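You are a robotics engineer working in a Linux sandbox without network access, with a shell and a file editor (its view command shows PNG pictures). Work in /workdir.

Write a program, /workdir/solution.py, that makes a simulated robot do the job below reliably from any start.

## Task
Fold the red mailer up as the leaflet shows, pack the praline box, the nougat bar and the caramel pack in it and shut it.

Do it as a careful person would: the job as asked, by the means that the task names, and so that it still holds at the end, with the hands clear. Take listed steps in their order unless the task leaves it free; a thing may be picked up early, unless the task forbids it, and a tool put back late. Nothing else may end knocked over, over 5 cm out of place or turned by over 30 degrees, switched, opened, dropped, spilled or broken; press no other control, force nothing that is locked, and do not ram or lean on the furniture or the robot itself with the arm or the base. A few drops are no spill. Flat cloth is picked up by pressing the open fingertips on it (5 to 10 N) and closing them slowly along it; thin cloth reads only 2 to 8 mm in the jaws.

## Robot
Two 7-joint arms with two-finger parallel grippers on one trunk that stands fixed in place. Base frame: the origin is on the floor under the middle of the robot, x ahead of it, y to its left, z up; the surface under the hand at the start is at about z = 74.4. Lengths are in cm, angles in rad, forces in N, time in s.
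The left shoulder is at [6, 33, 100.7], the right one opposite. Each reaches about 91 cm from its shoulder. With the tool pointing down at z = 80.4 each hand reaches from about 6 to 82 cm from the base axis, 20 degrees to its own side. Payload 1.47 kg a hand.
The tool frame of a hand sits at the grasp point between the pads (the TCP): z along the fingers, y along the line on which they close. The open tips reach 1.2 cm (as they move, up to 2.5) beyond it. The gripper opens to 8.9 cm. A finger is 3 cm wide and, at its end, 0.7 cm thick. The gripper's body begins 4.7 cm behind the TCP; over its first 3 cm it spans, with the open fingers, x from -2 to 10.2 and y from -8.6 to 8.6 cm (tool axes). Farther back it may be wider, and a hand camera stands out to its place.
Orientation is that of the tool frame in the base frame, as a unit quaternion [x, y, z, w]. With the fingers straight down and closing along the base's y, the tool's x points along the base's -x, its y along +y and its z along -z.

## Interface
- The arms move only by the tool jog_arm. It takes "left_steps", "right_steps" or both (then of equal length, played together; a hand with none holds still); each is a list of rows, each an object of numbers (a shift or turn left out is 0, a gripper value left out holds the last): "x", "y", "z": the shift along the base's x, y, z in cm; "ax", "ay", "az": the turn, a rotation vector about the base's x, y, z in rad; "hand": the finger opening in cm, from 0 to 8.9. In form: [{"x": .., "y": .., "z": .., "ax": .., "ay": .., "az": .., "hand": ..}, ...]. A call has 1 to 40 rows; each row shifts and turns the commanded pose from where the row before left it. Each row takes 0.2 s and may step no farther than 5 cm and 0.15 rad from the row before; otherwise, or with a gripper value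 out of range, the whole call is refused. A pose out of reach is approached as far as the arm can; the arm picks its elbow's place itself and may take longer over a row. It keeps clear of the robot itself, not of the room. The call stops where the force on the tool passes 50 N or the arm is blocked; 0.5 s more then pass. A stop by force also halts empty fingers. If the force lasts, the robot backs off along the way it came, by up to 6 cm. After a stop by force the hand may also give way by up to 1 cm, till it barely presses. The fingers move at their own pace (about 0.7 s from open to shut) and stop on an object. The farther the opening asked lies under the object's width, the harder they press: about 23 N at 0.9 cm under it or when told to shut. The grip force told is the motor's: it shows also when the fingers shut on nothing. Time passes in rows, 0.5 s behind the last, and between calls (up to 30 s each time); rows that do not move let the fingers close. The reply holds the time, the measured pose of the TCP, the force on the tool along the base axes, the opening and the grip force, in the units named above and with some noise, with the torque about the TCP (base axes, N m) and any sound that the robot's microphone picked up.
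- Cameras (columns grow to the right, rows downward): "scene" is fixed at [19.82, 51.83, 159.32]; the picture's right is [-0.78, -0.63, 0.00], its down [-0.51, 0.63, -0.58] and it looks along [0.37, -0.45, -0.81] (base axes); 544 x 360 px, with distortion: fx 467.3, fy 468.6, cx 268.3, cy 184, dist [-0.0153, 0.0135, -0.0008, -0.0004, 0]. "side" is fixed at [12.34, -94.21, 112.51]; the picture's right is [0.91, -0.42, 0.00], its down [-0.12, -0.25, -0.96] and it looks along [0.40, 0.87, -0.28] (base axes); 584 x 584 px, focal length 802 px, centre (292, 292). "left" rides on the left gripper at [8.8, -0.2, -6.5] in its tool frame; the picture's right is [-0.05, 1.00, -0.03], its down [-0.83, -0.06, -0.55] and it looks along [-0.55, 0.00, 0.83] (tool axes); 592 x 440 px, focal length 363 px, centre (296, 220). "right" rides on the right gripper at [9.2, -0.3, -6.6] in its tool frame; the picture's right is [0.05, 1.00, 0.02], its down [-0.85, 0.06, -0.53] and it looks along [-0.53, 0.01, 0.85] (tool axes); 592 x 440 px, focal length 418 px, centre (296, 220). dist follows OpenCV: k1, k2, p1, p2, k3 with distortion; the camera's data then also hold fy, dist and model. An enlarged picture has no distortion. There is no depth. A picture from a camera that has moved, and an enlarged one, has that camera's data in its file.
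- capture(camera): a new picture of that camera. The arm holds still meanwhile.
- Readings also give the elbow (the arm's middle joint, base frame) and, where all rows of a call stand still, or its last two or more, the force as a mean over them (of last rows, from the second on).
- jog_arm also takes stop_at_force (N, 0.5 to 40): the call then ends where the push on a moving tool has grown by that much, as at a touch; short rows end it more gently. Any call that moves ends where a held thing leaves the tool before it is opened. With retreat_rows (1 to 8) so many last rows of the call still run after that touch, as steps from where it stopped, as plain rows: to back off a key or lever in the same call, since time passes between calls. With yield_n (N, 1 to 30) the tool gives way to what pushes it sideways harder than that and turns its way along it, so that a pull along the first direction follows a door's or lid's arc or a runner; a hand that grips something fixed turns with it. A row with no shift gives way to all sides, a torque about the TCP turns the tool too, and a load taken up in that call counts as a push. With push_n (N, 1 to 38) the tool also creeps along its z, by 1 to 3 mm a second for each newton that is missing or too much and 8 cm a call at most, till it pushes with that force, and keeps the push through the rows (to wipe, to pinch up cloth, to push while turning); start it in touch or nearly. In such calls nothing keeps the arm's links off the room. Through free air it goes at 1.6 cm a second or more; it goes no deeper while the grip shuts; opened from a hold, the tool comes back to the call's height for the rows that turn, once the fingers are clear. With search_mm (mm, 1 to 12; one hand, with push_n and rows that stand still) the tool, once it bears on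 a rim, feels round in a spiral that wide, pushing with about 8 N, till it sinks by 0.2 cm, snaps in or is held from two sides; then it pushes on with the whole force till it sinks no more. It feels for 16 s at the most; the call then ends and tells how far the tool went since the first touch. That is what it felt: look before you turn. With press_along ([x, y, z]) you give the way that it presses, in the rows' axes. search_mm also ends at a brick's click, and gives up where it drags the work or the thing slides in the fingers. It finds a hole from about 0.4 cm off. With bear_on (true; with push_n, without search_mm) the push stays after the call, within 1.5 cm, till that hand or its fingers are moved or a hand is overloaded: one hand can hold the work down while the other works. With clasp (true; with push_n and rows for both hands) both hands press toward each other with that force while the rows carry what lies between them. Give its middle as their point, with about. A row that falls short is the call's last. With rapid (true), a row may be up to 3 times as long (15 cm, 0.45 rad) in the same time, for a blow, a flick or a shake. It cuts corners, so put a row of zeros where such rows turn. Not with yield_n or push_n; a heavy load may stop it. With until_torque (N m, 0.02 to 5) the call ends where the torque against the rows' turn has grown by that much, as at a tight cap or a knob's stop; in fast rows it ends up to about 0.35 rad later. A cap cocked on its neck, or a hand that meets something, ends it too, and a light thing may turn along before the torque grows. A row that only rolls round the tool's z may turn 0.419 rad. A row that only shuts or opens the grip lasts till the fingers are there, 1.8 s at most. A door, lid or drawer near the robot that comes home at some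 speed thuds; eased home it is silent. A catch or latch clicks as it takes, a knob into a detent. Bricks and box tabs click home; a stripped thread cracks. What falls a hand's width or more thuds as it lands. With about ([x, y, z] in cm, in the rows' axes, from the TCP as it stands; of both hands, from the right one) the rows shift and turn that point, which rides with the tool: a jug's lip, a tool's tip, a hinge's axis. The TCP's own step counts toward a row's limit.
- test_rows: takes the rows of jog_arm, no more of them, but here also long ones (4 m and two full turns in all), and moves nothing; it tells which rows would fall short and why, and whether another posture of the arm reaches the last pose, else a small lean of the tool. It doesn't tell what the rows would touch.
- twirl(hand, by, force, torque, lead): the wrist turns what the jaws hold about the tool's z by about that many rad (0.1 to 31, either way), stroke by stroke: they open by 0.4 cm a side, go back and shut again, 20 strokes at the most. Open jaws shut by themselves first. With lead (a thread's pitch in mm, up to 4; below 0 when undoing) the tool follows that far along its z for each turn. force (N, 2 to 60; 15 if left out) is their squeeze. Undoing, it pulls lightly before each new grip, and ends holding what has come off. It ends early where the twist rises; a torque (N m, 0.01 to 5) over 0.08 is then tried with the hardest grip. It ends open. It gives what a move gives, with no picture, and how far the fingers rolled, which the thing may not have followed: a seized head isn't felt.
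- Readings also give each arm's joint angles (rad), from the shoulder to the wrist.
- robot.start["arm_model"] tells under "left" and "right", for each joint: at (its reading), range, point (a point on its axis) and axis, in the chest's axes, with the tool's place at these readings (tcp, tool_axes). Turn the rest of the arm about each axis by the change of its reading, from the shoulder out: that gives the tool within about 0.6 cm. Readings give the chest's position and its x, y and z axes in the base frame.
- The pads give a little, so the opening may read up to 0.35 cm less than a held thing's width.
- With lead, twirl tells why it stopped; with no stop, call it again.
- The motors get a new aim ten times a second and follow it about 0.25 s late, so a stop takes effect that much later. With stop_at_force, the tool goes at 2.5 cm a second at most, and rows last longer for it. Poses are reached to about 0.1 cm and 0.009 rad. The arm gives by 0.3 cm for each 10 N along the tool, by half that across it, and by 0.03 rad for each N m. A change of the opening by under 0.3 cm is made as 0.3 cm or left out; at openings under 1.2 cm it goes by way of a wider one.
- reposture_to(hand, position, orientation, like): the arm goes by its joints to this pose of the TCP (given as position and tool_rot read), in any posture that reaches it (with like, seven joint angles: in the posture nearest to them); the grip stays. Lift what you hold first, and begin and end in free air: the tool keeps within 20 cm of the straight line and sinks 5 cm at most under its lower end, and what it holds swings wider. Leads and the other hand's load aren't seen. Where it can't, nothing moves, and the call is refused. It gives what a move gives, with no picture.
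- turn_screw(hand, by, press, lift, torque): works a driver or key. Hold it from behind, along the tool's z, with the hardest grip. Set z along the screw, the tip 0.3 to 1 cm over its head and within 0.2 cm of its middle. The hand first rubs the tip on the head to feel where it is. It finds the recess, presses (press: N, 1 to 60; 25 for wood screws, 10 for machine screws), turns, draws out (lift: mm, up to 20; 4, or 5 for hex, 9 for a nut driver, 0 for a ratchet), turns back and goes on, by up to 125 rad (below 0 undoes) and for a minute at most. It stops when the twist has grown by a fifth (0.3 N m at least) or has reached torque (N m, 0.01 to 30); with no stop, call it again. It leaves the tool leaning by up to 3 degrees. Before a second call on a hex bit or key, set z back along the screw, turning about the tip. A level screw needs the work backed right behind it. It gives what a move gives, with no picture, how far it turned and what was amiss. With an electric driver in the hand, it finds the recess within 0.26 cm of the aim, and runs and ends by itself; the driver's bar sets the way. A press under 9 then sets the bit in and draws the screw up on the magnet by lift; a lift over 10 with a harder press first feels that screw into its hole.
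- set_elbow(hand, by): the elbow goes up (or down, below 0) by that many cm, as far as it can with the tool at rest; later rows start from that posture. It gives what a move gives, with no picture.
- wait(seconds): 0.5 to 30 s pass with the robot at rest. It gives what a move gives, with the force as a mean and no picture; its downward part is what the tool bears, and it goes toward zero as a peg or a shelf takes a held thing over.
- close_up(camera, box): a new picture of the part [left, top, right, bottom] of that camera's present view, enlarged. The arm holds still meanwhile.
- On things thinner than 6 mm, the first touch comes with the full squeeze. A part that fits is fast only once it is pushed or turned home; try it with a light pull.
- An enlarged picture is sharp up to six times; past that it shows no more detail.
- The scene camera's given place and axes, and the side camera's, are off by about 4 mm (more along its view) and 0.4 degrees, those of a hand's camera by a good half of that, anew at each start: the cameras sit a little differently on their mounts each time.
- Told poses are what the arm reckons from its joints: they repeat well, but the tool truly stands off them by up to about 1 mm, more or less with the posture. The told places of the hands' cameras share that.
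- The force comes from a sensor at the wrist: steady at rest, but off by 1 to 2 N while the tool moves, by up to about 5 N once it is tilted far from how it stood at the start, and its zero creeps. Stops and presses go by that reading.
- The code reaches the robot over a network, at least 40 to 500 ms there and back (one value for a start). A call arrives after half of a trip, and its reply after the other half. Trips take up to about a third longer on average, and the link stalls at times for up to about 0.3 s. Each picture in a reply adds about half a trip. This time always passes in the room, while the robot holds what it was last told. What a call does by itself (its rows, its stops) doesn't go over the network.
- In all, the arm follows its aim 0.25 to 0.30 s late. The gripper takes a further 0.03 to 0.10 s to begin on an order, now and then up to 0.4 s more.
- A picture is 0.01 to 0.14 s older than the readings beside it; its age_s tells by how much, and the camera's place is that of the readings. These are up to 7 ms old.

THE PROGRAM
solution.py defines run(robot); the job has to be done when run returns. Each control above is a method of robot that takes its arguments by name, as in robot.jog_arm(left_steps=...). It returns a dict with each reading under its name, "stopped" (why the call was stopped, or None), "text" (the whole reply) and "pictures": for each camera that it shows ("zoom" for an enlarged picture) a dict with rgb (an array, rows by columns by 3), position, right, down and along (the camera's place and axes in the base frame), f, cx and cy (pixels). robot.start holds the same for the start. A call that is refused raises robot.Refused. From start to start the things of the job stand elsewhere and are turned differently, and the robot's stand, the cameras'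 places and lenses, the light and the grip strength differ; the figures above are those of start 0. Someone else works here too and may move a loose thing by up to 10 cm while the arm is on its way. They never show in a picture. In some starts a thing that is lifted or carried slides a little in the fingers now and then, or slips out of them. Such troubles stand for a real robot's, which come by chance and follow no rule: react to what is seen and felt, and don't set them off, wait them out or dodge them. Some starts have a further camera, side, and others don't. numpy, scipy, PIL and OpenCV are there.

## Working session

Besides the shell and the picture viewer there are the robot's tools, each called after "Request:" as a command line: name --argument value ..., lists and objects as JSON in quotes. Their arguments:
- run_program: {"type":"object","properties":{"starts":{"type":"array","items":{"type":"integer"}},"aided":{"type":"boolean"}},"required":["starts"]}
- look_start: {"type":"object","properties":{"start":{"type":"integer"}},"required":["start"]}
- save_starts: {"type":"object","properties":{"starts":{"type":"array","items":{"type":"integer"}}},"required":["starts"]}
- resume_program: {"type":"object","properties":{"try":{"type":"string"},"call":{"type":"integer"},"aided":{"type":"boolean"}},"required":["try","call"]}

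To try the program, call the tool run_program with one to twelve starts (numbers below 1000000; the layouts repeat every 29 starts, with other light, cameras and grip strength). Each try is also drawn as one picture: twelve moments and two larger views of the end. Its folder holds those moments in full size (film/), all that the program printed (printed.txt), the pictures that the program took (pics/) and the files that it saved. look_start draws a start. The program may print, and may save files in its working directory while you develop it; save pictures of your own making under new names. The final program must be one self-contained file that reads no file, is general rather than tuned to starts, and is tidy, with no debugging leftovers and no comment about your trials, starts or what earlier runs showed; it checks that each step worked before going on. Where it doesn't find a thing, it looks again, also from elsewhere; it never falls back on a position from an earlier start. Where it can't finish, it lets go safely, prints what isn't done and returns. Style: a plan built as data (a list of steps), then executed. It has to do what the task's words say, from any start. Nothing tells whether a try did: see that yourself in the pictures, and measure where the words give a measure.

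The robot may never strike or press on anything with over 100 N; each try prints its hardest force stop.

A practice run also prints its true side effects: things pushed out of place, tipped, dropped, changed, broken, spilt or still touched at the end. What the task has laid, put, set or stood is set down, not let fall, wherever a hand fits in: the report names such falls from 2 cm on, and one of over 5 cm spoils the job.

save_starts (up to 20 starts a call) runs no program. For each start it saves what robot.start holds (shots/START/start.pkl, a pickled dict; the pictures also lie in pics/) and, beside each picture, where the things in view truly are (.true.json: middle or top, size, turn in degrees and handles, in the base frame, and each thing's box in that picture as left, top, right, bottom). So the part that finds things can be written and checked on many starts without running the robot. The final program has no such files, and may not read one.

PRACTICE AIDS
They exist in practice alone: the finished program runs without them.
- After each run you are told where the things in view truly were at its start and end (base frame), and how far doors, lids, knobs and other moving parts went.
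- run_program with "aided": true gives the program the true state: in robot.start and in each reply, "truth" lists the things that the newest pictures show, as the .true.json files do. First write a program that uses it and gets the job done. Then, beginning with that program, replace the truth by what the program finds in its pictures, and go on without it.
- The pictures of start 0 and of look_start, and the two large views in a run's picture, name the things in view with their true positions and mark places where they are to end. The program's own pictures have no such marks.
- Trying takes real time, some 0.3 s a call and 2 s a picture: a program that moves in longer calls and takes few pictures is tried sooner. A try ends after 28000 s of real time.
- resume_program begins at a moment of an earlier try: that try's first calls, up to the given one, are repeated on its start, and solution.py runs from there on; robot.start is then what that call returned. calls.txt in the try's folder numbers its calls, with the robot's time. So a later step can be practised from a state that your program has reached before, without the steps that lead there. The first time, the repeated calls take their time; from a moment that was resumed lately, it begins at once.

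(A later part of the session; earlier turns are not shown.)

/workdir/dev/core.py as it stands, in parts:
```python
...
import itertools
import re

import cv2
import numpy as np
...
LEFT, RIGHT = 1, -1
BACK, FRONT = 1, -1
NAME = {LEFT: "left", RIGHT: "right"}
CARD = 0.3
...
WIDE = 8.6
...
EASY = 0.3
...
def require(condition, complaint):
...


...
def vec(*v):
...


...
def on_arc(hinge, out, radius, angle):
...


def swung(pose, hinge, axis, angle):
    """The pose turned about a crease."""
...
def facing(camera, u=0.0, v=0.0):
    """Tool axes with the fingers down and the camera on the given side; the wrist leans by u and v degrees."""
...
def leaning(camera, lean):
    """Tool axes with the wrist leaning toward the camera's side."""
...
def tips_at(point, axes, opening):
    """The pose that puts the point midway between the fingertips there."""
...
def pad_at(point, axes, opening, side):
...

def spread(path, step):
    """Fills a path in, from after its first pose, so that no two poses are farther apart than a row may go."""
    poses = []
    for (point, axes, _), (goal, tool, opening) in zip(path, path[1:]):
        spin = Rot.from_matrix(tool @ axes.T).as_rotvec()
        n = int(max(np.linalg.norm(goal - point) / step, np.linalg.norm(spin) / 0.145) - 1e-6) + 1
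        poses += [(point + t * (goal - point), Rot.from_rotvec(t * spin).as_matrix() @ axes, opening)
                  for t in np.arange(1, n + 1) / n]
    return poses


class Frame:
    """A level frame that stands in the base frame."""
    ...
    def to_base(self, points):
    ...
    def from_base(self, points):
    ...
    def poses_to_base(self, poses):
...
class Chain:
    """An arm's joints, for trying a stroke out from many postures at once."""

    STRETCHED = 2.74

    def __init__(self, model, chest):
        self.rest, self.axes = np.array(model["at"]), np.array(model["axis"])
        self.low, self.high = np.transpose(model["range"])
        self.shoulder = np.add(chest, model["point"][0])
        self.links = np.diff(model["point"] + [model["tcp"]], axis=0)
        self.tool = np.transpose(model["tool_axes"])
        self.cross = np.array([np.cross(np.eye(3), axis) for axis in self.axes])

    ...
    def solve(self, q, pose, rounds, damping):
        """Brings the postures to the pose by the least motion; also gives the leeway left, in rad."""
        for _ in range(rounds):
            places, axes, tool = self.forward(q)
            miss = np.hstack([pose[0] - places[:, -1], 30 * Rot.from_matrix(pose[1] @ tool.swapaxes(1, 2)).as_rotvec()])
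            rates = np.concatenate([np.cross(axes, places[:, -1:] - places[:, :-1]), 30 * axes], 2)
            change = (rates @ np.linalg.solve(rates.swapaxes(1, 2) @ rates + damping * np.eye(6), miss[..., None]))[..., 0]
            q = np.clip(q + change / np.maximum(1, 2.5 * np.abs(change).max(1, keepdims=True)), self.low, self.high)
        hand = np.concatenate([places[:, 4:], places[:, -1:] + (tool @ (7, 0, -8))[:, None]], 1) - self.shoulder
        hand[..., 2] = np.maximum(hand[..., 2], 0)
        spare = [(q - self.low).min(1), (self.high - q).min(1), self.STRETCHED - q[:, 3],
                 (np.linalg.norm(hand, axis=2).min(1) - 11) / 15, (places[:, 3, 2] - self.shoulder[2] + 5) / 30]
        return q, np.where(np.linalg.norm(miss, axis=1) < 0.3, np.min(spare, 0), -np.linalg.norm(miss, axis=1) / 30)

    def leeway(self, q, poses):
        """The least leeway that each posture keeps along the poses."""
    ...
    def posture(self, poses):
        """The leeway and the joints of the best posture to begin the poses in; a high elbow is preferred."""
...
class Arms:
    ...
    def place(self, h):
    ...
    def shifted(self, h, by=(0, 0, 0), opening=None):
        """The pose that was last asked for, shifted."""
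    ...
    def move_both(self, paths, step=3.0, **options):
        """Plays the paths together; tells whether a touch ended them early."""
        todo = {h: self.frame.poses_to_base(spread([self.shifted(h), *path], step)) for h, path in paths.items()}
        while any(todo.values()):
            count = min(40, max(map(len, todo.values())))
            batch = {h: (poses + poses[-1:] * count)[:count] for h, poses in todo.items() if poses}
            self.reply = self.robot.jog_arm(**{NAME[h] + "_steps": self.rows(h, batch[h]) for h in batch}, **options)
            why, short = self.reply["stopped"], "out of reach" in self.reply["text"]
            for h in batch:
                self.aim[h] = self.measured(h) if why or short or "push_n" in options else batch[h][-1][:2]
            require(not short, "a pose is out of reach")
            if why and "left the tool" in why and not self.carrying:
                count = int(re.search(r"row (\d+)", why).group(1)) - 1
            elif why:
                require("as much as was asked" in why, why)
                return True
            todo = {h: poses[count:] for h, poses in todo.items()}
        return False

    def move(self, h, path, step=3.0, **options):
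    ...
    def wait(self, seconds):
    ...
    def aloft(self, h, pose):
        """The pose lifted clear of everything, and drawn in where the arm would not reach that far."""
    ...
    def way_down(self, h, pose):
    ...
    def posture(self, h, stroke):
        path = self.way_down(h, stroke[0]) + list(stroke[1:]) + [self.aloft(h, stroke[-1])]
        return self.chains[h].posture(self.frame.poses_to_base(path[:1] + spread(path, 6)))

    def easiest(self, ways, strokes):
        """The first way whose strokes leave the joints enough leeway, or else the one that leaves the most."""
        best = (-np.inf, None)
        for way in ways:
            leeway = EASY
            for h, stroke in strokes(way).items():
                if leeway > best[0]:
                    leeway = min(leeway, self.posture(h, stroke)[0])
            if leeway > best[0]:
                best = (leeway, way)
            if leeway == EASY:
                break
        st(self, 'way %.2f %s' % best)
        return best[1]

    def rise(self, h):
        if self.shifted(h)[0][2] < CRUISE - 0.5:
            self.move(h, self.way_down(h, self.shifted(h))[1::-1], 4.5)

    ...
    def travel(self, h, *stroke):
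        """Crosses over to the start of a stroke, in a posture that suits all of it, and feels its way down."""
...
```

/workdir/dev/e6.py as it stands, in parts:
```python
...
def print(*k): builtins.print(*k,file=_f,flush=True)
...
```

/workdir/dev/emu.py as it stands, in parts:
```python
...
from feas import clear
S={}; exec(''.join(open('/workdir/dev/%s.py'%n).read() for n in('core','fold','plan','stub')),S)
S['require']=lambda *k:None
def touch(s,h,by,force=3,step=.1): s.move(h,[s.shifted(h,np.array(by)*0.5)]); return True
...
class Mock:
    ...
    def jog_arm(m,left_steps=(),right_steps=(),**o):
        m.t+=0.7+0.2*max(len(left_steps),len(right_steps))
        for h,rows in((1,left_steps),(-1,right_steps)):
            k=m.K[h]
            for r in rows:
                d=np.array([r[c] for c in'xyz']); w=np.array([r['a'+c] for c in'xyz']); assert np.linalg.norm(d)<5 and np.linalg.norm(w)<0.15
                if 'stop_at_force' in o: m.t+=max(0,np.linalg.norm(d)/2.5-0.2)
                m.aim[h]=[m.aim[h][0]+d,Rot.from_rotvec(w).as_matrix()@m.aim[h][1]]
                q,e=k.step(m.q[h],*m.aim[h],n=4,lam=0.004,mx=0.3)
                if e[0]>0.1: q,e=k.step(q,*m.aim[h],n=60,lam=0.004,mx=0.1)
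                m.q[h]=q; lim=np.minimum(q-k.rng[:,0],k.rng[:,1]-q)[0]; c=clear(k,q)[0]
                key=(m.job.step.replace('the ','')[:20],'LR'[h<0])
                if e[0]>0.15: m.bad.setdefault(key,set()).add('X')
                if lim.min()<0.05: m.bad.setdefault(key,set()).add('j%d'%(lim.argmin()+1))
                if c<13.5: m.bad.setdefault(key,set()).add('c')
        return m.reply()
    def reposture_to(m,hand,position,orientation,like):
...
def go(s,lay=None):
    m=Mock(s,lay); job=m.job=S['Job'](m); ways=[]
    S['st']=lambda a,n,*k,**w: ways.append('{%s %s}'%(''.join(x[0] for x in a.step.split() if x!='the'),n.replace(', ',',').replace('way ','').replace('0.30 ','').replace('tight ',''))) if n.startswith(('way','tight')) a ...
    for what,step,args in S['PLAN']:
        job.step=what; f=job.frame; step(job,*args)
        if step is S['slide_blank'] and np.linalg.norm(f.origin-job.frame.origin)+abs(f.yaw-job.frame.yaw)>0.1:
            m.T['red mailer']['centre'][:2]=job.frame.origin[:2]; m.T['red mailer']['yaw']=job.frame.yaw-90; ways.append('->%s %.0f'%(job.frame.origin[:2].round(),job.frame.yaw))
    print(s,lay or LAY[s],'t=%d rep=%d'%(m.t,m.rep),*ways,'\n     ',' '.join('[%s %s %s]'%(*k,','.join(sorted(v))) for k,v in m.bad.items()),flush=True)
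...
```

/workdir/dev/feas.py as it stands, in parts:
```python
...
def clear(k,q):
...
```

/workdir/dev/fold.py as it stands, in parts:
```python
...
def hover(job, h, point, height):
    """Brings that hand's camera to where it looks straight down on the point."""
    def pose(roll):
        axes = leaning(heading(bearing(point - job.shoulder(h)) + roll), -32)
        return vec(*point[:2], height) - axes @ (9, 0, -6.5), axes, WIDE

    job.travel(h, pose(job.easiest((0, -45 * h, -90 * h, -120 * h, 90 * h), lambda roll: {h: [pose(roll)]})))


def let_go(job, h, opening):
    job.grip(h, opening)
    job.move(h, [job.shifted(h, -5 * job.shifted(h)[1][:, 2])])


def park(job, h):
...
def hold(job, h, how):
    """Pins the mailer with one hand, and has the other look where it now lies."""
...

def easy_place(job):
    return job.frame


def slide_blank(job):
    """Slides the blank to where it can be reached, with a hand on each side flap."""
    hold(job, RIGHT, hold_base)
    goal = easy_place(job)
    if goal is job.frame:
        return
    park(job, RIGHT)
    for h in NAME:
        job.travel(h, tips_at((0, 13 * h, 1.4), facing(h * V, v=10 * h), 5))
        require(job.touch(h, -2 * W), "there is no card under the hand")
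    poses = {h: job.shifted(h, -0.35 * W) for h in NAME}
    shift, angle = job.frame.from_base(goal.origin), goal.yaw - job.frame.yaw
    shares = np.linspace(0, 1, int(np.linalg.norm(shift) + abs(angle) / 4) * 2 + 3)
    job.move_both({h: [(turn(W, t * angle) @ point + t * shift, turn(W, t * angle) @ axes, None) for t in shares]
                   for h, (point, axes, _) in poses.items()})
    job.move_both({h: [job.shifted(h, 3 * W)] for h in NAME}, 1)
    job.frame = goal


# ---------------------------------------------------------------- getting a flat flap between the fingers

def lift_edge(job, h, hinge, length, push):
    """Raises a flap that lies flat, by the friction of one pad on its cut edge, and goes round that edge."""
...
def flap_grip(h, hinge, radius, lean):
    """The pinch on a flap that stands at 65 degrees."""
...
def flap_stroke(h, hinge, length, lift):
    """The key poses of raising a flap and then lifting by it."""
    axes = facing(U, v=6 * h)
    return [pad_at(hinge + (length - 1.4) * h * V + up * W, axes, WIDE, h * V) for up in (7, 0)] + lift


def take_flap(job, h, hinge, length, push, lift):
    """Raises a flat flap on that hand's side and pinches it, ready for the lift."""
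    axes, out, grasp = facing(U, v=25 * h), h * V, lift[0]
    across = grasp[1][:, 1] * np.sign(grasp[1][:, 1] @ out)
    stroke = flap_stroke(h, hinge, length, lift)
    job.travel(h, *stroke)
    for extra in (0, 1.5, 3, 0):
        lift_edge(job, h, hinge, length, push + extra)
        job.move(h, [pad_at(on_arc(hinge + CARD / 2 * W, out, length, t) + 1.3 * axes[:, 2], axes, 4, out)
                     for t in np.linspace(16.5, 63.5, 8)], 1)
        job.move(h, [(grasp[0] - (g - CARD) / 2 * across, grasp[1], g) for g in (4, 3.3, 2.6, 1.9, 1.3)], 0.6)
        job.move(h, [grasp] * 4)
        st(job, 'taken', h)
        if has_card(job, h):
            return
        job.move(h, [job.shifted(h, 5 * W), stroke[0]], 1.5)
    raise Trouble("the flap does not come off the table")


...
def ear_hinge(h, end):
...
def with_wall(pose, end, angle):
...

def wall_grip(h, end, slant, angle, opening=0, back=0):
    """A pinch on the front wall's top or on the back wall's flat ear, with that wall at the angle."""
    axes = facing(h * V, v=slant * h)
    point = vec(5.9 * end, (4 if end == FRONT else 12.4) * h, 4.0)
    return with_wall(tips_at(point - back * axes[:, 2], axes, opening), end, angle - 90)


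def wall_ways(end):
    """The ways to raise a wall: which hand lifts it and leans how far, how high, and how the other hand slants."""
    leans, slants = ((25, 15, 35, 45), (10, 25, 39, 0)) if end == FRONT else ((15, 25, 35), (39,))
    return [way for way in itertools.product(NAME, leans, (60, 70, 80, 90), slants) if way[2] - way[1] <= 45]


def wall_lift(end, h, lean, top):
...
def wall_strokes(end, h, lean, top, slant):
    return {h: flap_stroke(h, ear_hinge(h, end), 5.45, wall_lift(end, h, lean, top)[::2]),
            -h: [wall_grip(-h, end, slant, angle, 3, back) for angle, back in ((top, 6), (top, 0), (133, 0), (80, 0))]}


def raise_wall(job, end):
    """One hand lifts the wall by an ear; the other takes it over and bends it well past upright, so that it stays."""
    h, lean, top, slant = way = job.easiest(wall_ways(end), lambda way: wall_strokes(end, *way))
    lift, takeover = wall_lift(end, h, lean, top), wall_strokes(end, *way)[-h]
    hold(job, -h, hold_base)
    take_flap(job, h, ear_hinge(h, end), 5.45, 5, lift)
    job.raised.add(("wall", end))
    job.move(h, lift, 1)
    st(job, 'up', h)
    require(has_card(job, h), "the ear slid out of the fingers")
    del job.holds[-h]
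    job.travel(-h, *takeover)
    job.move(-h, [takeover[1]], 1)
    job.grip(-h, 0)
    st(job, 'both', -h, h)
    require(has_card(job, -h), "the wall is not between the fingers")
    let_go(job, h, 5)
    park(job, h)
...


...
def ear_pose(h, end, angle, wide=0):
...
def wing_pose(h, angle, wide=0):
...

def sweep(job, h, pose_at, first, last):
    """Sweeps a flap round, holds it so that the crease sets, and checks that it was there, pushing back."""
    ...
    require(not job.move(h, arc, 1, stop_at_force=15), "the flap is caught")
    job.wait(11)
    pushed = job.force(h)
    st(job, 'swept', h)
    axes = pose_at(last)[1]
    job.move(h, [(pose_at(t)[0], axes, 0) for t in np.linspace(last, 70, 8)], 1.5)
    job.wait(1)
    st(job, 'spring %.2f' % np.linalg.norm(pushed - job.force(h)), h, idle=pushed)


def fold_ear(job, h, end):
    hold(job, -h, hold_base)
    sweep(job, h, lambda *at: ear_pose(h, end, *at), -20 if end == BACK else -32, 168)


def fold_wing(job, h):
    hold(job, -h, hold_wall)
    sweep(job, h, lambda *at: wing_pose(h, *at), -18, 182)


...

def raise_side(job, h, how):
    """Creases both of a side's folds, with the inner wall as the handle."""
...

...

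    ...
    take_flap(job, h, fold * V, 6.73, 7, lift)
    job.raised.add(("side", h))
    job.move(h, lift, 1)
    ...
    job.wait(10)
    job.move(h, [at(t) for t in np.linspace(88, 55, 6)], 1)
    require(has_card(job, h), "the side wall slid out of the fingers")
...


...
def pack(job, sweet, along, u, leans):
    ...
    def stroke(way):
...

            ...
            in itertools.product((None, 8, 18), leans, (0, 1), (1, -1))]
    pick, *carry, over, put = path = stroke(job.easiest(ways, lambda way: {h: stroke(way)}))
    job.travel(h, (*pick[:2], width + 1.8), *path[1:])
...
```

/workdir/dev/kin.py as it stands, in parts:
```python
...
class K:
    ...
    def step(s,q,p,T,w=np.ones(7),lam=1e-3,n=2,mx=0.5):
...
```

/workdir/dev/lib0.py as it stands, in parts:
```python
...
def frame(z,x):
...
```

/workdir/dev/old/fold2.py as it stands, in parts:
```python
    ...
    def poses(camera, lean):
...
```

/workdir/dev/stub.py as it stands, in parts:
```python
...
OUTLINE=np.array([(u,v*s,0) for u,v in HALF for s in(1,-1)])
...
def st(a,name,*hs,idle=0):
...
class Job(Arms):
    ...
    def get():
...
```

Request:
run_program --starts '[0]' --aided true

```text
start 0: the program ran to its end; ended at 30 s after 42 calls; force stops 0; side effects: none; picture: runs/048_start0/film.png
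truly, at the start (base frame, cm): red mailer middle [42.8, 3.3, 74.5], turned -87.0 degrees; praline box middle [51.5, -40.5, 75.2], turned -27.0 degrees; red mailer inside top [43.2, 3.3, 74.7], turned -87.0 degrees; nougat bar middle [48.7, -27.8, 75.1], turned -26.0 degrees; caramel pack middle [35.9, -27.1, 75.2], turned 119.0 degrees; red mailer front wall middle [33.5, 2.8, 74.5], turned to 0.0 degrees (shut 90.0, open 0.0); red mailer left front ear middle [32.9, 14.4, 74.5], turned to -0.0 degrees (shut 90.0, open 0.0); red mailer left outer wall middle [42.1, 16.1, 74.5], turned to -0.0 degrees (shut 90.0, open 0.0); red mailer back wall middle [52.1, 3.8, 74.5], turned to -0.0 degrees (shut 90.0, open 0.0); red mailer right front ear middle [34.2, -8.8, 74.5], turned to -0.0 degrees (shut 90.0, open 0.0); red mailer right outer wall middle [43.5, -9.5, 74.5], turned to -0.0 degrees (shut 90.0, open 0.0); red mailer left wall top middle [41.9, 19.9, 74.5], turned to 0.0 degrees (shut 90.0, open 0.0); red mailer left back ear middle [51.4, 15.4, 74.5], turned to 0.0 degrees (shut 90.0, open 0.0); red mailer right wall top middle [43.7, -13.3, 74.5], turned to 0.0 degrees (shut 90.0, open 0.0); red mailer right back ear middle [52.6, -7.8, 74.5], turned to 0.0 degrees (shut 90.0, open 0.0); red mailer left inner wall middle [41.7, 23.6, 74.5], turned to 0.0 degrees (shut 90.0, open 0.0)
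truly, at the end (base frame, cm): red mailer middle [42.8, 3.3, 74.5], turned -87.0 degrees; praline box middle [51.5, -40.5, 75.2], turned -27.0 degrees; red mailer inside top [43.2, 3.3, 74.7], turned -87.0 degrees; nougat bar middle [48.7, -27.8, 75.1], turned -26.0 degrees; caramel pack middle [35.9, -27.1, 75.2], turned 119.0 degrees; red mailer left outer wall middle [42.1, 16.1, 74.5], turned to -0.0 degrees (shut 90.0, open 0.0); red mailer left wall top middle [41.9, 19.9, 74.5], turned to 0.0 degrees (shut 90.0, open 0.0); red mailer left back ear middle [51.4, 15.4, 74.5], turned to 0.0 degrees (shut 90.0, open 0.0); red mailer left inner wall middle [41.7, 23.6, 74.5], turned to 0.0 degrees (shut 90.0, open 0.0); red mailer left front ear middle [32.9, 14.4, 74.5], turned to -0.0 degrees (shut 90.0, open 0.0); red mailer back wall middle [52.1, 3.8, 74.5], turned to -0.0 degrees (shut 90.0, open 0.0); red mailer front wall middle [33.5, 2.8, 74.5], turned to 0.0 degrees (shut 90.0, open 0.0); red mailer left lid wing middle [60.7, 15.0, 74.5], turned to 0.0 degrees (shut 90.0, open 0.0); red mailer right inner wall middle [43.9, -17.0, 74.5], turned to 0.0 degrees (shut 90.0, open 0.0); red mailer lid middle [61.3, 4.3, 74.5], turned to -0.0 degrees (shut 90.0, open 0.0); red mailer right wall top middle [43.7, -13.3, 74.5], turned to 0.0 degrees (shut 90.0, open 0.0)
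truly, parts that move: red mailer front wall turns from 90 (shut) to 0 (open) degrees: 0 at the start, 0 to 0 on the way, 0 at the end; red mailer left front ear turns from 90 (shut) to 0 (open) degrees: -0 at the start, -0 to -0 on the way, -0 at the end; red mailer left outer wall turns from 90 (shut) to 0 (open) degrees: -0 at the start, -0 to -0 on the way, -0 at the end; red mailer back wall turns from 90 (shut) to 0 (open) degrees: -0 at the start, -0 to -0 on the way, -0 at the end; red mailer right front ear turns from 90 (shut) to 0 (open) degrees: -0 at the start, -0 to -0 on the way, -0 at the end; red mailer right outer wall turns from 90 (shut) to 0 (open) degrees: -0 at the start, -0 to -0 on the way, -0 at the end; red mailer left wall top turns from 90 (shut) to 0 (open) degrees: 0 at the start, 0 to 0 on the way, 0 at the end; red mailer left back ear turns from 90 (shut) to 0 (open) degrees: 0 at the start, 0 to 0 on the way, 0 at the end
0 -20 3 25.0 e robot's body
0 -20 14 21.0 joint 2, 4 at 
left hand would fall short: row 24, 25, 26, 27, 28, 29, 30, 31, 32, 33, 34 (row 24: joint 4 at its end (1 is at the shoulder); short by 1.0 cm and 0.0 rad; no clear posture reaches the last pose from here)
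0 0 3 17.0 joint 4 at its
0 0 14 12.0 e robot's body
0 20 3 11.0 joint 4 at its
0 20 14 8.0 e robot's body
45 -20 3 25.0 e robot's body
45 -20 14 21.0 joint 2, 4 at 
45 0 3 17.0 joint 4 at its
45 0 14 11.0 e robot's body
45 20 3 11.0 e robot's body
45 20 14 10.0 e robot's body
90 -20 3 25.0 e robot's body
90 -20 14 21.0 joint 2, 4 at 
90 0 3 17.0 joint 4 at its
90 0 14 14.0 e robot's body
90 20 3 12.0 e robot's body
90 20 14 11.0 e robot's body
135 -20 3 25.0 joint 4, 7 at 
135 -20 14 22.0 joint 4, 7 at 
135 0 3 18.0 e robot's body
135 0 14 11.0 e robot's body
135 20 3 11.0 joint 4 at its
135 20 14 9.0 e robot's body
170 -20 3 19.0 joint 3, 5 at 
170 -20 14 25.0 e robot's body
170 0 3 20.0 e robot's body
170 0 14 16.0 e robot's body
170 20 3 13.0 e robot's body
170 20 14 13.0 e robot's body
```

```bash
cd /workdir; python3 - <<'E'
s=open('dev/core.py').read()
a=s.index('        hand = np.concatenate([places[:, 4:]'); b=s.index('        return q, np.where')
s=s[:a]+'''        places -= self.shoulder
        span = np.linalg.norm(places[:, 4], axis=1)
        hand = places[:, -1:] + (tool @ self.BULK).swapaxes(1, 2)
        hand[..., 2] = np.maximum(hand[..., 2], 0)
        spare = [(q - self.low)[:, self.FREE].min(1), (self.high - q).min(1), (span - 11.5) / 10, (64.9 - span) / 5,
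                 (np.linalg.norm(hand, axis=2).min(1) - 12.5) / 10, (places[:, 3, 2] + 5) / 30, 2.8 - q[:, 3]]
'''+s[b:]
s=s.replace("    STRETCHED = 2.74\n","    BULK = np.transpose([(0, 0, -8), (0, 0, -24), (7, 0, -8)])\n    FREE = [0, 1, 2, 4, 5, 6]\n")
s=s.replace("+ [self.aloft(h, stroke[-1])]","+ self.way_down(h, stroke[-1])[1::-1]")
open('dev/core.py','w').write(s)
e=open('dev/emu.py').read()
e=e.replace("                if c<13.5: m.bad.setdefault(key,set()).add('c')\n","").replace("; c=clear(k,q)[0]","")
e=e.replace("m.bad.setdefault(key,set()).add('X')","m.bad.setdefault(key,set()).add('X'+('^' if m.aim[h][0][2]>88 else ''))")
e=e.replace("and n!='way 0.30 0'","and not (n[:3]=='way' and '(' not in n and '0.30' in n) and not (n[0]=='t' and float(n.split()[-1])>0.15)")
open('dev/emu.py','w').write(e)
E
cat > dev/emu <<'E'
#!/bin/bash
cd /workdir; export OMP_NUM_THREADS=1 OPENBLAS_NUM_THREADS=1
python3 dev/emu.py 0 1 2 3 4 5 6 > /tmp/e1 2>&1 & python3 dev/emu.py 7 8 9 10 11 12 13 14 > /tmp/e2 2>&1; wait; cat /tmp/e1 /tmp/e2 | grep -v '^ *$'
E
chmod +x dev/emu; time dev/emu
```

```text
0 (42.8, 3.3, 3) t=900 rep=61 {rfw 0.07 (-1,25,70,0)} {rfw right 0.07} {rbw 0.25 (1,35,60,39)} {flfei left 0.07} {rliwi left 0.14} {ppb 0.27 (12,1,None,1)} {pnb (20,1,None,0)} {pcp 0.18 (20,1,8,0)} 
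1 (34.1, 10.9, -30) t=891 rep=59 {rfw 0.04 (-1,35,80,39)} {rfw left 0.04} {rbw 0.23 (-1,15,60,39)} {frbei right -0.01} {flbei left 0.09} {flfei left 0.03} {rliwi left 0.07} {rrsw right -0.09} {rriwi right 0.07} {ppb -0.15 (12,-1,None,0)} {ppb right -0.15} {pnb 0.11 (-20,1,None,0)} {pnb right 0.11} {pcp 0.19 (-20,-1,18,0)} {flwi left 0.03} {frwi left 0.05} 
2 (40.9, 18.4, 0) t=903 rep=61 {rfw -0.06 (-1,35,80,0)} {rfw left -0.06} {rbw 0.16 (1,35,60,39)} {flbei left 0.05} {flfei left -0.06} {rliwi left 0.07} {ppb 0.24 (12,1,8,1)} {pnb (0,1,None,0)} {pcp (0,1,None,0)} {flwi left -0.00} {frwi left 0.05} 
3 (49.6, 13, 12) t=900 rep=61 {rfw 0.29 (-1,35,80,0)} {rbw (1,25,70,39)} {flfei left 0.12} {ppb (12,-1,None,0)} {pnb (0,1,None,0)} {pcp (-20,1,8,0)} 
4 (56.7, 24.1, -47) t=895 rep=58 {rfw (1,35,60,39)} {rbw -0.34 (1,35,60,39)} {rbw left -0.34} {flbei left -0.42} {rlsw left -0.05} {rrsw right -0.06} {ppb -0.18 (12,1,8,1)} {ppb right -0.18} {pnb (20,1,18,1)} {pcp (20,1,8,1)} {flwi left -0.20} {sl right 0.02} 
      [raise back wall L X,X^,j4] [fold left back ear i L X,X^,j2,j4] [fold left front ear  L X,X^,j4] [raise left side wall L X] [raise right side wal R X] [pack praline box R X] [pack nougat bar R X^,j4] [fold left wing in L X^] [shut lid R X^,j4]
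5 (44.7, 23.1, -15) t=898 rep=61 {rfw 0.25 (-1,35,80,39)} {rbw (1,15,60,39)} {ppb (12,-1,None,0)} {pnb (0,1,None,0)} {pcp (0,1,None,0)} 
6 (44.1, 17.1, 0) t=896 rep=61 {rfw 0.05 (-1,35,80,0)} {rfw left 0.05} {rbw 0.27 (1,35,60,39)} {flfei left 0.04} {ppb (12,-1,None,0)} {pnb (0,1,None,0)} {pcp (-10,1,None,0)} {flwi left 0.11} 
7 (48.7, 26.7, 8) t=911 rep=61 {rfw 0.13 (-1,45,80,39)} {rfw left 0.13} {rbw (1,35,70,39)} {flfei left 0.15} {rrsw right 0.09} {ppb (12,-1,None,0)} {pnb (10,-1,None,1)} {pcp (10,-1,8,1)} 
8 (51.7, 10.4, -3) t=901 rep=61 {rfw (-1,35,80,10)} {rbw (1,15,60,39)} {ppb (12,-1,8,0)} {pnb (0,-1,None,0)} {pcp (0,1,None,0)} 
9 (43.8, 24.8, 19) t=905 rep=61 {rfw -0.02 (-1,35,80,0)} {rfw right 0.13} {rfw left -0.02} {rbw 0.12 (1,35,70,39)} {rbw left 0.12} {flbei left 0.02} {flfei left -0.11} {rliwi left 0.03} {rriwi left 0.13} {ppb (12,1,None,1)} {pnb (0,-1,None,0)} {pcp (10,-1,8,0)} {flwi left -0.02} {frwi left 0.04} {sl left 0.13} 
      [raise front wall R X,X^,j4]
10 (37.6, 21.8, 3) t=899 rep=61 {rfw -0.19 (-1,45,90,39)} {rfw left 0.09} {rfw left -0.19} {rbw 0.06 (1,25,60,39)} {rbw left 0.06} {frbei left 0.09} {flbei left -0.07} {flfei left -0.18} {rlsw left 0.14} {rliwi left -0.07} {rrsw left 0.10} {rriwi left 0.08} {ppb (12,-1,8,0)} {pnb (0,1,None,0)} {pcp (0,1,None,0)} {flwi left -0.15} {frwi left -0.10} {sl left 0.08} {sl left 0.09} 
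      [raise front wall R X,X^,j6]
11 (47.9, 18.8, -3) t=900 rep=61 {rfw 0.19 (-1,35,80,39)} {rbw (1,25,60,39)} {ppb (12,1,None,1)} {pnb (0,1,None,0)} {pcp (0,1,None,0)} 
12 (34.3, 18.2, 3) t=900 rep=61 {rfw -0.21 (-1,45,90,0)} {rfw left 0.00} {rfw left -0.21} {rbw -0.06 (1,25,60,39)} {rbw left -0.06} {frbei left 0.00} {flbei left -0.20} {flfei left -0.29} {rlsw left 0.00} {rliwi left -0.16} {rrsw left 0.02} {rriwi left -0.03} {ppb (12,-1,None,0)} {pnb (0,1,None,0)} {pcp (0,1,None,0)} {flwi left -0.25} {frwi left -0.08} {sl left -0.03} {sl left -0.01} 
      [raise front wall R X,X^,j3] [raise front wall L j1] [raise back wall L j1] [fold left wing in L j4] [fold right wing in L X,X^,j1] [fold right wing in R X^,j7] [shut lid R j7] [shut lid L X,X^,j1,j7]
13 (52, 21.2, -2) t=898 rep=61 {rfw (-1,35,80,39)} {rbw (1,15,60,39)} {ppb (12,-1,None,0)} {pnb (10,1,None,0)} {pcp (10,1,None,0)} 
14 (36.1, 13.7, -22) t=897 rep=59 {rfw 0.02 (-1,45,90,39)} {rfw left 0.02} {rbw 0.21 (-1,15,60,39)} {flbei left 0.07} {flfei left 0.01} {rliwi left 0.06} {rrsw right 0.04} {rriwi right 0.15} {ppb -0.02 (12,1,18,1)} {ppb right -0.02} {pnb (-10,1,None,0)} {pcp (-10,1,None,0)} {flwi left 0.01} {frwi left 0.04} 
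real	1m47.127s
user	3m23.654s
sys	0m0.226s
```

```bash
cd /workdir; python3 - <<'E'
s=open('dev/core.py').read()
a=s.index('        spare = [(q - self.low)'); b=s.index('        return q, np.where')
s=s[:a]+'''        spare = [np.delete(np.minimum(q - self.low, self.high - q), 3, 1).min(1), q[:, 3] - 0.5, (span - 12.8) / 10,
                 (np.linalg.norm(hand, axis=2).min(1) - 12.5) / 10, (places[:, 3, 2] + 5) / 30]
'''+s[b:]
s=s.replace("    FREE = [0, 1, 2, 4, 5, 6]\n","")
open('dev/core.py','w').write(s)
E
time dev/emu
```

```text
0 (42.8, 3.3, 3) t=872 rep=58 {rfw (1,25,60,10)} {rbw (1,15,60,39)} {ppb (12,-1,None,0)} {pnb (0,1,None,0)} {pcp (0,1,None,0)} 
      [pack praline box R j1]
1 (34.1, 10.9, -30) t=875 rep=58 {rfw (1,25,60,39)} {rbw (1,15,60,39)} {ppb (12,-1,None,0)} {pnb (0,1,None,0)} {pcp (0,1,None,0)} 
      [raise front wall L j4] [raise right side wal R X,j4]
2 (40.9, 18.4, 0) t=874 rep=58 {rfw (1,15,60,10)} {rbw (1,15,60,39)} {ppb (12,-1,None,0)} {pnb (0,1,None,0)} {pcp (0,1,None,0)} 
3 (49.6, 13, 12) t=876 rep=58 {rfw (1,25,60,25)} {rbw (1,25,70,39)} {ppb (12,-1,None,0)} {pnb (0,1,None,0)} {pcp (0,1,None,0)} 
4 (56.7, 24.1, -47) t=894 rep=58 {rfw (1,35,60,39)} {rbw -0.34 (1,35,60,39)} {rbw left -0.34} {flbei left -0.42} {rlsw left -0.05} {rrsw right -0.06} {ppb -0.18 (12,1,8,1)} {ppb right -0.18} {pnb (20,1,8,1)} {pcp (20,1,8,1)} {flwi left -0.20} {sl right -0.01} 
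      [raise back wall L X,X^,j4] [fold left back ear i L X,X^,j2,j4] [fold left front ear  L X,X^,j4] [raise left side wall L X] [raise right side wal R X] [pack praline box R X] [pack nougat bar R X^,j4] [fold left wing in L X^] [shut lid R X^,j4]
5 (44.7, 23.1, -15) t=876 rep=58 {rfw (1,25,60,10)} {rbw (1,15,60,39)} {ppb (12,-1,None,0)} {pnb (0,1,None,0)} {pcp (0,1,None,0)} 
6 (44.1, 17.1, 0) t=873 rep=58 {rfw (1,25,60,10)} {rbw (1,15,60,39)} {ppb (12,-1,None,0)} {pnb (0,1,None,0)} {pcp (0,1,None,0)} 
7 (48.7, 26.7, 8) t=888 rep=58 {rfw (1,25,60,39)} {rbw (1,25,70,39)} {rrsw right 0.13} {ppb (12,-1,None,0)} {pnb (10,-1,None,1)} {pcp (10,-1,8,1)} 
8 (51.7, 10.4, -3) t=877 rep=58 {rfw (1,25,60,10)} {rbw (1,15,60,39)} {ppb (12,-1,None,0)} {pnb (0,-1,None,0)} {pcp (0,1,None,0)} 
9 (43.8, 24.8, 19) t=904 rep=61 {rfw (-1,25,70,0)} {rbw (1,35,80,39)} {ppb (12,1,None,1)} {pnb (0,-1,None,0)} {pcp (0,1,None,0)} 
      [raise front wall R X,X^,j4]
10 (37.6, 21.8, 3) t=897 rep=61 {rfw (-1,35,80,10)} {rbw (1,15,60,39)} {ppb (12,-1,None,0)} {pnb (0,1,None,0)} {pcp (0,1,None,0)} 
11 (47.9, 18.8, -3) t=873 rep=58 {rfw (1,25,60,25)} {rbw (1,15,60,39)} {ppb (12,-1,None,0)} {pnb (0,1,None,0)} {pcp (0,1,None,0)} 
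12 (34.3, 18.2, 3) t=900 rep=61 {rfw (-1,45,90,0)} {rbw (1,15,60,39)} {ppb (12,-1,None,0)} {pnb (0,1,None,0)} {pcp (0,1,None,0)} 
      [raise front wall R X^,j6] [fold left wing in L j4] [fold right wing in R X^,j7] [shut lid R j7]
13 (52, 21.2, -2) t=876 rep=58 {rfw (1,25,60,39)} {rbw (1,15,60,39)} {ppb (12,-1,None,0)} {pnb (0,1,None,0)} {pcp (0,1,None,0)} 
14 (36.1, 13.7, -22) t=881 rep=58 {rfw (1,25,60,10)} {rbw (1,25,70,39)} {ppb (12,1,None,1)} {pnb (0,1,None,0)} {pcp (0,1,None,0)} 
      [raise front wall L j4]
real	0m53.535s
user	1m33.440s
sys	0m0.240s
```

```bash
cd /workdir; cat > dev/ed.py <<'E'
class Ed:
    def __init__(s,n): s.n='/workdir/dev/%s.py'%n; s.t=open(s.n).read()
    def rep(s,a,b):
        assert s.t.count(a)==1,(s.t.count(a),a)
        s.t=s.t.replace(a,b)
    def between(s,a,b,new):
        i=s.t.index(a); j=s.t.index(b,i) if b else len(s.t); s.t=s.t[:i]+new+s.t[j:]
    def save(s): open(s.n,'w').write(s.t)
E
cd dev; python3 - <<'E'
from ed import Ed
c=Ed('core')
c.between('    def easiest','    def rise','''    def leeway(self, strokes, floor=-np.inf):
        """The least leeway in any of these (hand, stroke) pairs; it is not worked out below the floor."""
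        least = EASY
        for h, stroke in strokes:
            if least > floor:
                least = min(least, self.posture(h, stroke)[0])
        return least

    def easiest(self, ways, strokes):
        """The first way whose strokes leave the joints enough leeway, or else the one that leaves the most."""
        best, most = None, -np.inf
        for way in ways:
            if most < EASY and (leeway := self.leeway(strokes(way), most)) > most:
                best, most = way, leeway
        st(self, 'way %.2f %s' % (most, best))
        return best

''')
c.rep('''def spread(path''','''def backed(pose, distance=5):
    return pose[0] - distance * pose[1][:, 2], *pose[1:]


def spread(path''')
c.save()
f=Ed('fold')
f.rep("{h: [pose(roll)]}","[(h, [pose(roll)])]")
f.rep("lambda way: {h: stroke(way)}","lambda way: [(h, stroke(way))]")
f.rep("job.shifted(h, -5 * job.shifted(h)[1][:, 2])","backed(job.shifted(h))")
f.rep("for up in (7, 0)] + lift","for up in (7, 0)] + lift + [backed(lift[-1])]")
f.between('def wall_grip','def wall_ways','''def wall_grip(h, end, slant, angle, opening=0):
    """A pinch on the front wall's top or on the back wall's flat ear, with that wall at the angle."""
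    point = vec(5.9 * end, (4 if end == FRONT else 12.4) * h, 4.0)
    return with_wall((*tips_at(point, facing(h * V, v=slant * h), 0)[:2], opening), end, angle - 90)


''')
f.between('    return {h: flap_stroke','    hold(job, -h, hold_base)\n    take_flap','''    first, bent, last = (wall_grip(-h, end, slant, angle, 3) for angle in (top, 133, 80))
    return [(h, flap_stroke(h, ear_hinge(h, end), 5.45, wall_lift(end, h, lean, top)[::2])),
            (-h, [backed(first, 6), first, bent, last, backed(last)])]


def raise_wall(job, end):
    """One hand lifts the wall by an ear; the other takes it over and bends it well past upright, so that it stays."""
    h, lean, top, slant = way = job.easiest(wall_ways(end), lambda way: wall_strokes(end, *way))
    lift, takeover = wall_lift(end, h, lean, top), dict(wall_strokes(end, *way))[-h]
''')
f.between('def sweep','    job.wait(11)','''def sweep_stroke(pose_at, first, last):
    """From beside a flap round behind it, along with it, and back till it no longer follows."""
    arc = [pose_at(t) for t in np.linspace(first, last, 22)]
    return [pose_at(first + 5, 4)] + arc + [(pose_at(t)[0], arc[-1][1], 0) for t in np.linspace(last, 70, 8)]


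def ear_stroke(h, end):
    return sweep_stroke(partial(ear_pose, h, end), -20 if end == BACK else -32, 168)


def wing_stroke(h):
    return sweep_stroke(partial(wing_pose, h), -18, 182)


def sweep(job, h, stroke):
    """Sweeps a flap round, holds it so that the crease sets, and checks that it was there, pushing back."""
    job.travel(h, *stroke)
    job.move(h, stroke[1:2])
    require(not job.move(h, stroke[1:-8], 1, stop_at_force=15), "the flap is caught")
''')
f.between("    axes = pose_at(last)[1]","    job.wait(1)\n","    job.move(h, stroke[-8:], 1.5)\n")
f.rep("sweep(job, h, lambda *at: ear_pose(h, end, *at), -20 if end == BACK else -32, 168)","sweep(job, h, ear_stroke(h, end))")
f.rep("sweep(job, h, lambda *at: wing_pose(h, *at), -18, 182)","sweep(job, h, wing_stroke(h))")
f.between("def raise_side","    job.raised.add((\"side\"",'''def side_lift(h):
    fold = vec(0, 16.92 * h, CARD / 2)
    grasp = flap_grip(h, fold * V, 3.4, 0)

    def at(angle):
        point, axes, _ = swung(grasp, fold, h * U, 0.4 * angle)
        return point - fold + on_arc(vec(0, 9.3 * h, CARD / 2), h * V, 7.55, angle), axes, 0

    return [at(t) for t in np.linspace(0, 88, 19)], [at(t) for t in np.linspace(88, 55, 6)]


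def raise_side(job, h, how):
    """Creases both of a side's folds, with the inner wall as the handle."""
    lift, relax = side_lift(h)
    hold(job, -h, how)
    take_flap(job, h, 16.92 * h * V, 6.73, 7, lift + relax)
''')
f.rep("job.move(h, [at(t) for t in np.linspace(88, 55, 6)], 1)","job.move(h, relax, 1)")
f.between("def easy_place","    park(job, RIGHT)\n    for h in NAME:\n        job.travel(h, tips_at((0, 13",'''def farthest_strokes(job, frame):
    """The strokes that ask most of the arms, were the blank to lie there."""
    strokes = [(RIGHT, [(3 * W, leaning(-U, 12), 0)])]
    for h in NAME:
        strokes += [(h, ear_stroke(h, BACK)), (h, ear_stroke(h, FRONT)), (h, wing_stroke(h)),
                    (h, flap_stroke(h, 16.92 * h * V, 6.73, side_lift(h)[0]))]
    there = Frame(job.frame.from_base(frame.origin), frame.yaw - job.frame.yaw)
    return [(h, there.poses_to_base(stroke)) for h, stroke in strokes]


def other_places(frame):
    """Places for the blank within the depth of table that it takes up now, the nearest first."""
    def extent(place):
        points = place.to_base(OUTLINE)
        return points[:, 0].min(), points[:, 0].max(), points[:, 1].max()

    near, far, left = extent(frame)
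    places = []
    for share, x, y in itertools.product((1, 0.75, 0.5, 0.25, 0), (0, 0.5, 1), (0, 2, 4, 7)):
        low, high, side = extent(Frame((0, 0, 0), share * frame.yaw))
        origin = (1 - x) * (near - low) + x * (far + 1 - high), left - side - y, frame.origin[2]
        places.append(Frame(origin, share * frame.yaw))
    return sorted(places, key=lambda place: np.linalg.norm(place.origin - frame.origin) + abs(place.yaw - frame.yaw) / 3)


def slide_blank(job):
    """Slides the blank, with a hand on each side flap, if the arms cannot do every fold where it lies."""
    hold(job, RIGHT, hold_base)
    if job.leeway(farthest_strokes(job, job.frame)) > 0.1:
        return
    goal = job.easiest(other_places(job.frame), partial(farthest_strokes, job))
''')
f.save()
c=Ed('core'); c.rep("import re\n","import re\nfrom functools import partial\n"); c.save()
E
cd ..; time dev/emu
```

```text
0 (42.8, 3.3, 3) t=872 rep=58 {rfw (1,25,60,10)} {rbw (1,15,60,39)} {ppb (12,-1,None,0)} {pnb (0,1,None,0)} {pcp (0,1,None,0)} 
      [pack praline box R j1]
1 (34.1, 10.9, -30) t=875 rep=58 {rfw (1,25,60,39)} {rbw (1,15,60,39)} {ppb (12,-1,None,0)} {pnb (0,1,None,0)} {pcp (0,1,None,0)} 
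      [raise front wall L j4] [raise right side wal R X,j4]
2 (40.9, 18.4, 0) t=874 rep=58 {rfw (1,15,60,10)} {rbw (1,15,60,39)} {ppb (12,-1,None,0)} {pnb (0,1,None,0)} {pcp (0,1,None,0)} 
3 (49.6, 13, 12) t=876 rep=58 {rfw (1,25,60,25)} {rbw (1,25,70,39)} {ppb (12,-1,None,0)} {pnb (0,1,None,0)} {pcp (0,1,None,0)} 
4 (56.7, 24.1, -47) t=928 rep=63 ->[52. 20.] -12 {rfw (1,25,60,25)} {rbw (1,15,60,39)} {ppb (12,-1,None,0)} {pnb (10,1,None,0)} {pcp (0,1,None,0)} 
      [bring it within reac R X,j7] [raise front wall R X,X^,j7]
5 (44.7, 23.1, -15) t=876 rep=58 {rfw (1,25,60,10)} {rbw (1,15,60,39)} {ppb (12,-1,None,0)} {pnb (0,1,None,0)} {pcp (0,1,None,0)} 
6 (44.1, 17.1, 0) t=873 rep=58 {rfw (1,25,60,10)} {rbw (1,15,60,39)} {ppb (12,-1,None,0)} {pnb (0,1,None,0)} {pcp (0,1,None,0)} 
7 (48.7, 26.7, 8) t=932 rep=63 ->[49. 23.] 8 {rfw (1,25,60,39)} {rbw (1,25,70,39)} {ppb (12,-1,None,0)} {pnb (0,1,None,0)} {pcp (10,-1,8,1)} 
8 (51.7, 10.4, -3) t=877 rep=58 {rfw (1,25,60,10)} {rbw (1,15,60,39)} {ppb (12,-1,None,0)} {pnb (0,-1,None,0)} {pcp (0,1,None,0)} 
9 (43.8, 24.8, 19) t=904 rep=61 {rfw (-1,35,70,0)} {rbw (1,35,80,39)} {ppb (12,1,None,1)} {pnb (0,-1,None,0)} {pcp (0,1,None,0)} 
10 (37.6, 21.8, 3) t=897 rep=61 {rfw (-1,35,80,10)} {rbw (1,15,60,39)} {ppb (12,-1,None,0)} {pnb (0,1,None,0)} {pcp (0,1,None,0)} 
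11 (47.9, 18.8, -3) t=873 rep=58 {rfw (1,25,60,25)} {rbw (1,15,60,39)} {ppb (12,-1,None,0)} {pnb (0,1,None,0)} {pcp (0,1,None,0)} 
12 (34.3, 18.2, 3) t=900 rep=61 {rfw (-1,35,80,0)} {rbw (1,25,60,39)} {ppb (12,-1,None,0)} {pnb (0,1,None,0)} {pcp (0,1,None,0)} 
      [raise front wall R X^,j6]
13 (52, 21.2, -2) t=876 rep=58 {rfw (1,25,60,39)} {rbw (1,15,60,39)} {ppb (12,-1,None,0)} {pnb (0,1,None,0)} {pcp (0,1,None,0)} 
14 (36.1, 13.7, -22) t=881 rep=58 {rfw (1,25,60,10)} {rbw (1,25,70,39)} {ppb (12,1,None,1)} {pnb (0,1,None,0)} {pcp (0,1,None,0)} 
      [raise front wall L j4]
real	1m13.386s
user	1m58.702s
sys	0m0.235s
```

```bash
cd /workdir/dev; python3 - <<'E'
from ed import Ed
f=Ed('fold')
f.between('    axes = facing(U, v=6 * h)\n    return [pad_at(hinge + (length','def take_flap','''    return [pad_at(hinge + (length + out) * h * V + up * W, facing(U, v=lean * h), WIDE, h * V)
            for out, up, lean in ((-1.4, 7, 6), (0.6, 0, 6), (2, 0.5, 25))] + lift + [backed(lift[-1])]


''')
f.between("    for h in NAME:\n        job.travel(h, tips_at((0, 13","    job.move_both({h: [job.shifted(h, 3 * W)]",'''    shift, angle = job.frame.from_base(goal.origin), goal.yaw - job.frame.yaw
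    shares = np.linspace(0, 1, int(np.linalg.norm(shift) + abs(angle) / 4) * 2 + 3)

    def slid(pose):
        return [Frame(t * shift, t * angle).poses_to_base([pose])[0] for t in shares]

    for h in NAME:
        job.travel(h, *slid(tips_at((0, 13 * h, 1.4), facing(h * V, v=10 * h), 5)))
        require(job.touch(h, -2 * W), "there is no card under the hand")
    job.move_both({h: slid(job.shifted(h, -0.35 * W)) for h in NAME})
''')
f.save()
c=Ed('core')
c.rep('''            require(not short, "a pose is out of reach")
''','''                require(why or not short or np.linalg.norm(self.aim[h][0] - batch[h][-1][0]) < 0.6,
                        "a pose is out of reach")
''')
c.save()
e=Ed('emu')
e.rep("                if lim.min()<0.05:","                if os.environ.get('DBG') and os.environ['DBG']==key[0]+key[1]: print(m.job.frame.from_base(m.aim[h][0]).round(1),q[0],e)\n                if lim.min()<0.05:"); e.save()
E
DBG='raise front wallR' python3 emu.py 12 | awk 'NR%4==0' | tail -32 | head -28
```

```text
[-0.  -3.8 19. ] [0.94 0.13 0.03 2.07 0.33 0.69 2.26] [0.]
[ -2. -22.  31.] [ 0.81 -0.27  0.01  2.06  0.    1.35  2.33] [0.]
[-9.5 -8.9 15.6] [ 0.36 -0.02  0.76  2.27  0.09  0.79  1.01] [0.]
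[-9.5 -8.9  8.8] [ 0.38  0.16  0.74  2.34 -0.1   0.59  1.14] [0.]
[-9.5 -8.9  5.3] [ 0.43  0.26  0.68  2.36 -0.23  0.5   1.23] [0.]
[-9.5 -8.9  1.9] [ 0.5   0.36  0.59  2.36 -0.35  0.42  1.31] [0.]
[ -9.5 -10.9   1.6] [ 0.46  0.33  0.6   2.42 -0.34  0.38  1.28] [0.]
[ -9.5 -10.1   1.6] [ 0.48  0.34  0.59  2.4  -0.35  0.39  1.3 ] [0.]
[-9.5 -9.4  1.6] [ 0.5   0.36  0.58  2.37 -0.36  0.4   1.31] [0.]
[-9.5 -8.6  1.6] [ 0.51  0.37  0.58  2.35 -0.36  0.41  1.33] [0.]
[-9.5 -8.6  2.2] [ 0.5   0.36  0.6   2.35 -0.34  0.43  1.31] [0.]
[-9.5 -8.3  3.6] [ 0.48  0.33  0.63  2.34 -0.31  0.46  1.29] [0.]
[-9.5 -7.5  4.7] [ 0.48  0.31  0.65  2.31 -0.28  0.5   1.28] [0.]
[-9.5 -6.3  5.5] [ 0.49  0.32  0.65  2.27 -0.28  0.54  1.29] [0.]
[-9.5 -8.4  6.9] [ 0.42  0.23  0.7   2.34 -0.18  0.54  1.2 ] [0.]
[ -9.5 -10.5   4.7] [ 0.4   0.24  0.68  2.41 -0.21  0.46  1.2 ] [0.]
[ -9.5 -12.3   3.4] [0.11 0.25 0.9  2.62 0.01 0.1  0.91] [0.]
[ -9.5 -12.    5.2] [-0.21  0.29  1.22  2.68  0.11  0.01  0.79] [0.]
[ -9.5 -10.1   6.9] [-0.2   0.26  1.24  2.63  0.12  0.07  0.82] [0.]
[-10.4  -9.3   5.2] [ 1.83  0.27 -0.41  2.66  0.75 -0.34  0.72] [0.]
[-10.9  -9.6   4.1] [ 2.07  0.48 -0.47  2.6   1.04 -0.5   0.71] [0.]
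[-10.9 -10.6   3.6] [ 2.04  0.48 -0.44  2.64  0.98 -0.53  0.77] [0.]
[-10.6 -10.6   4. ] [ 1.99  0.39 -0.46  2.66  0.92 -0.45  0.75] [0.]
[ -9.  -10.6   5.4] [ 1.61  0.15 -0.35  2.61  0.75 -0.03  0.69] [0.]
[ -7.  -10.6   6.1] [ 1.34  0.17 -0.32  2.42  0.84  0.48  0.52] [0.]
[ -4.9 -10.6   6.1] [ 1.16  0.35 -0.36  2.15  0.89  0.98  0.47] [0.]
[ -3.4 -10.6   5.7] [ 1.01  0.56 -0.35  1.92  0.92  1.32  0.48] [0.]
[ -0.2 -12.3  12.1] [ 0.97  0.48 -0.4   1.83  0.84  1.47  0.55] [0.]
```

```bash
cd /workdir/dev; python3 - <<'E'
from ed import Ed
c=Ed('core')
c.rep('''            q, spare = self.solve(q, pose, 4, 0.2)
            least = np.minimum(least, spare)
''','''            last, (q, spare) = q, self.solve(q, pose, 4, 0.2)
            least = np.min([least, spare, 0.8 - np.abs(q - last).max(1)], 0)
''')
c.rep("keeps along the poses.","keeps along the poses; a joint that has to race has none.")
c.save()
e=Ed('emu')
e.rep("                m.q[h]=q; lim","                if np.abs(q-m.q[h]).max()>0.6: m.bad.setdefault((m.job.step.replace('the ','')[:20],'LR'[h<0]),set()).add('fast')\n                m.q[h]=q; lim")
e.rep("(n[:3]=='way' and '(' not in n and '0.30' in n)","(n[:3]=='way' and ('(' not in n or 'pack' in a.step) and '0.30' in n)")
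e.save()
E
./emu
```

```text
0 (42.8, 3.3, 3) t=872 rep=58 {rfw (1,25,60,10)} {rbw (1,15,60,39)} 
      [pack praline box R j1]
1 (34.1, 10.9, -30) t=875 rep=58 {rfw (1,25,60,39)} {rbw (1,15,60,39)} 
      [raise front wall L j4]
2 (40.9, 18.4, 0) t=896 rep=61 {rfw (-1,25,70,39)} {rbw (1,15,60,39)} 
3 (49.6, 13, 12) t=876 rep=58 {rfw (1,25,60,25)} {rbw (1,25,70,39)} 
4 (56.7, 24.1, -47) t=928 rep=63 {biwr right 0.14} ->[52. 20.] -12 {rfw (1,25,60,25)} {rbw (1,15,60,39)} 
5 (44.7, 23.1, -15) t=876 rep=58 {rfw (1,25,60,10)} {rbw (1,15,60,39)} 
6 (44.1, 17.1, 0) t=873 rep=58 {rfw (1,25,60,10)} {rbw (1,15,60,39)} 
7 (48.7, 26.7, 8) t=932 rep=63 ->[49. 23.] 8 {rfw (1,25,70,39)} {rbw (1,25,70,39)} 
8 (51.7, 10.4, -3) t=877 rep=58 {rfw (1,25,60,10)} {rbw (1,15,60,39)} 
9 (43.8, 24.8, 19) t=904 rep=61 {rfw (-1,35,70,0)} {rbw (1,35,80,39)} 
10 (37.6, 21.8, 3) t=897 rep=61 {rfw (-1,35,80,10)} {rbw (1,15,60,39)} 
11 (47.9, 18.8, -3) t=873 rep=58 {rfw (1,25,60,25)} {rbw (1,15,60,39)} 
12 (34.3, 18.2, 3) t=900 rep=61 {rfw 0.23 (-1,35,80,0)} {rbw (1,35,60,39)} 
      [raise front wall R fast]
13 (52, 21.2, -2) t=876 rep=58 {rfw (1,25,60,39)} {rbw (1,15,60,39)} 
14 (36.1, 13.7, -22) t=881 rep=58 {rfw (1,25,60,10)} {rbw (1,25,70,39)} 
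      [raise front wall L j4]
```

```bash
cd /workdir; dev/mk
```

```text
(no output)
```

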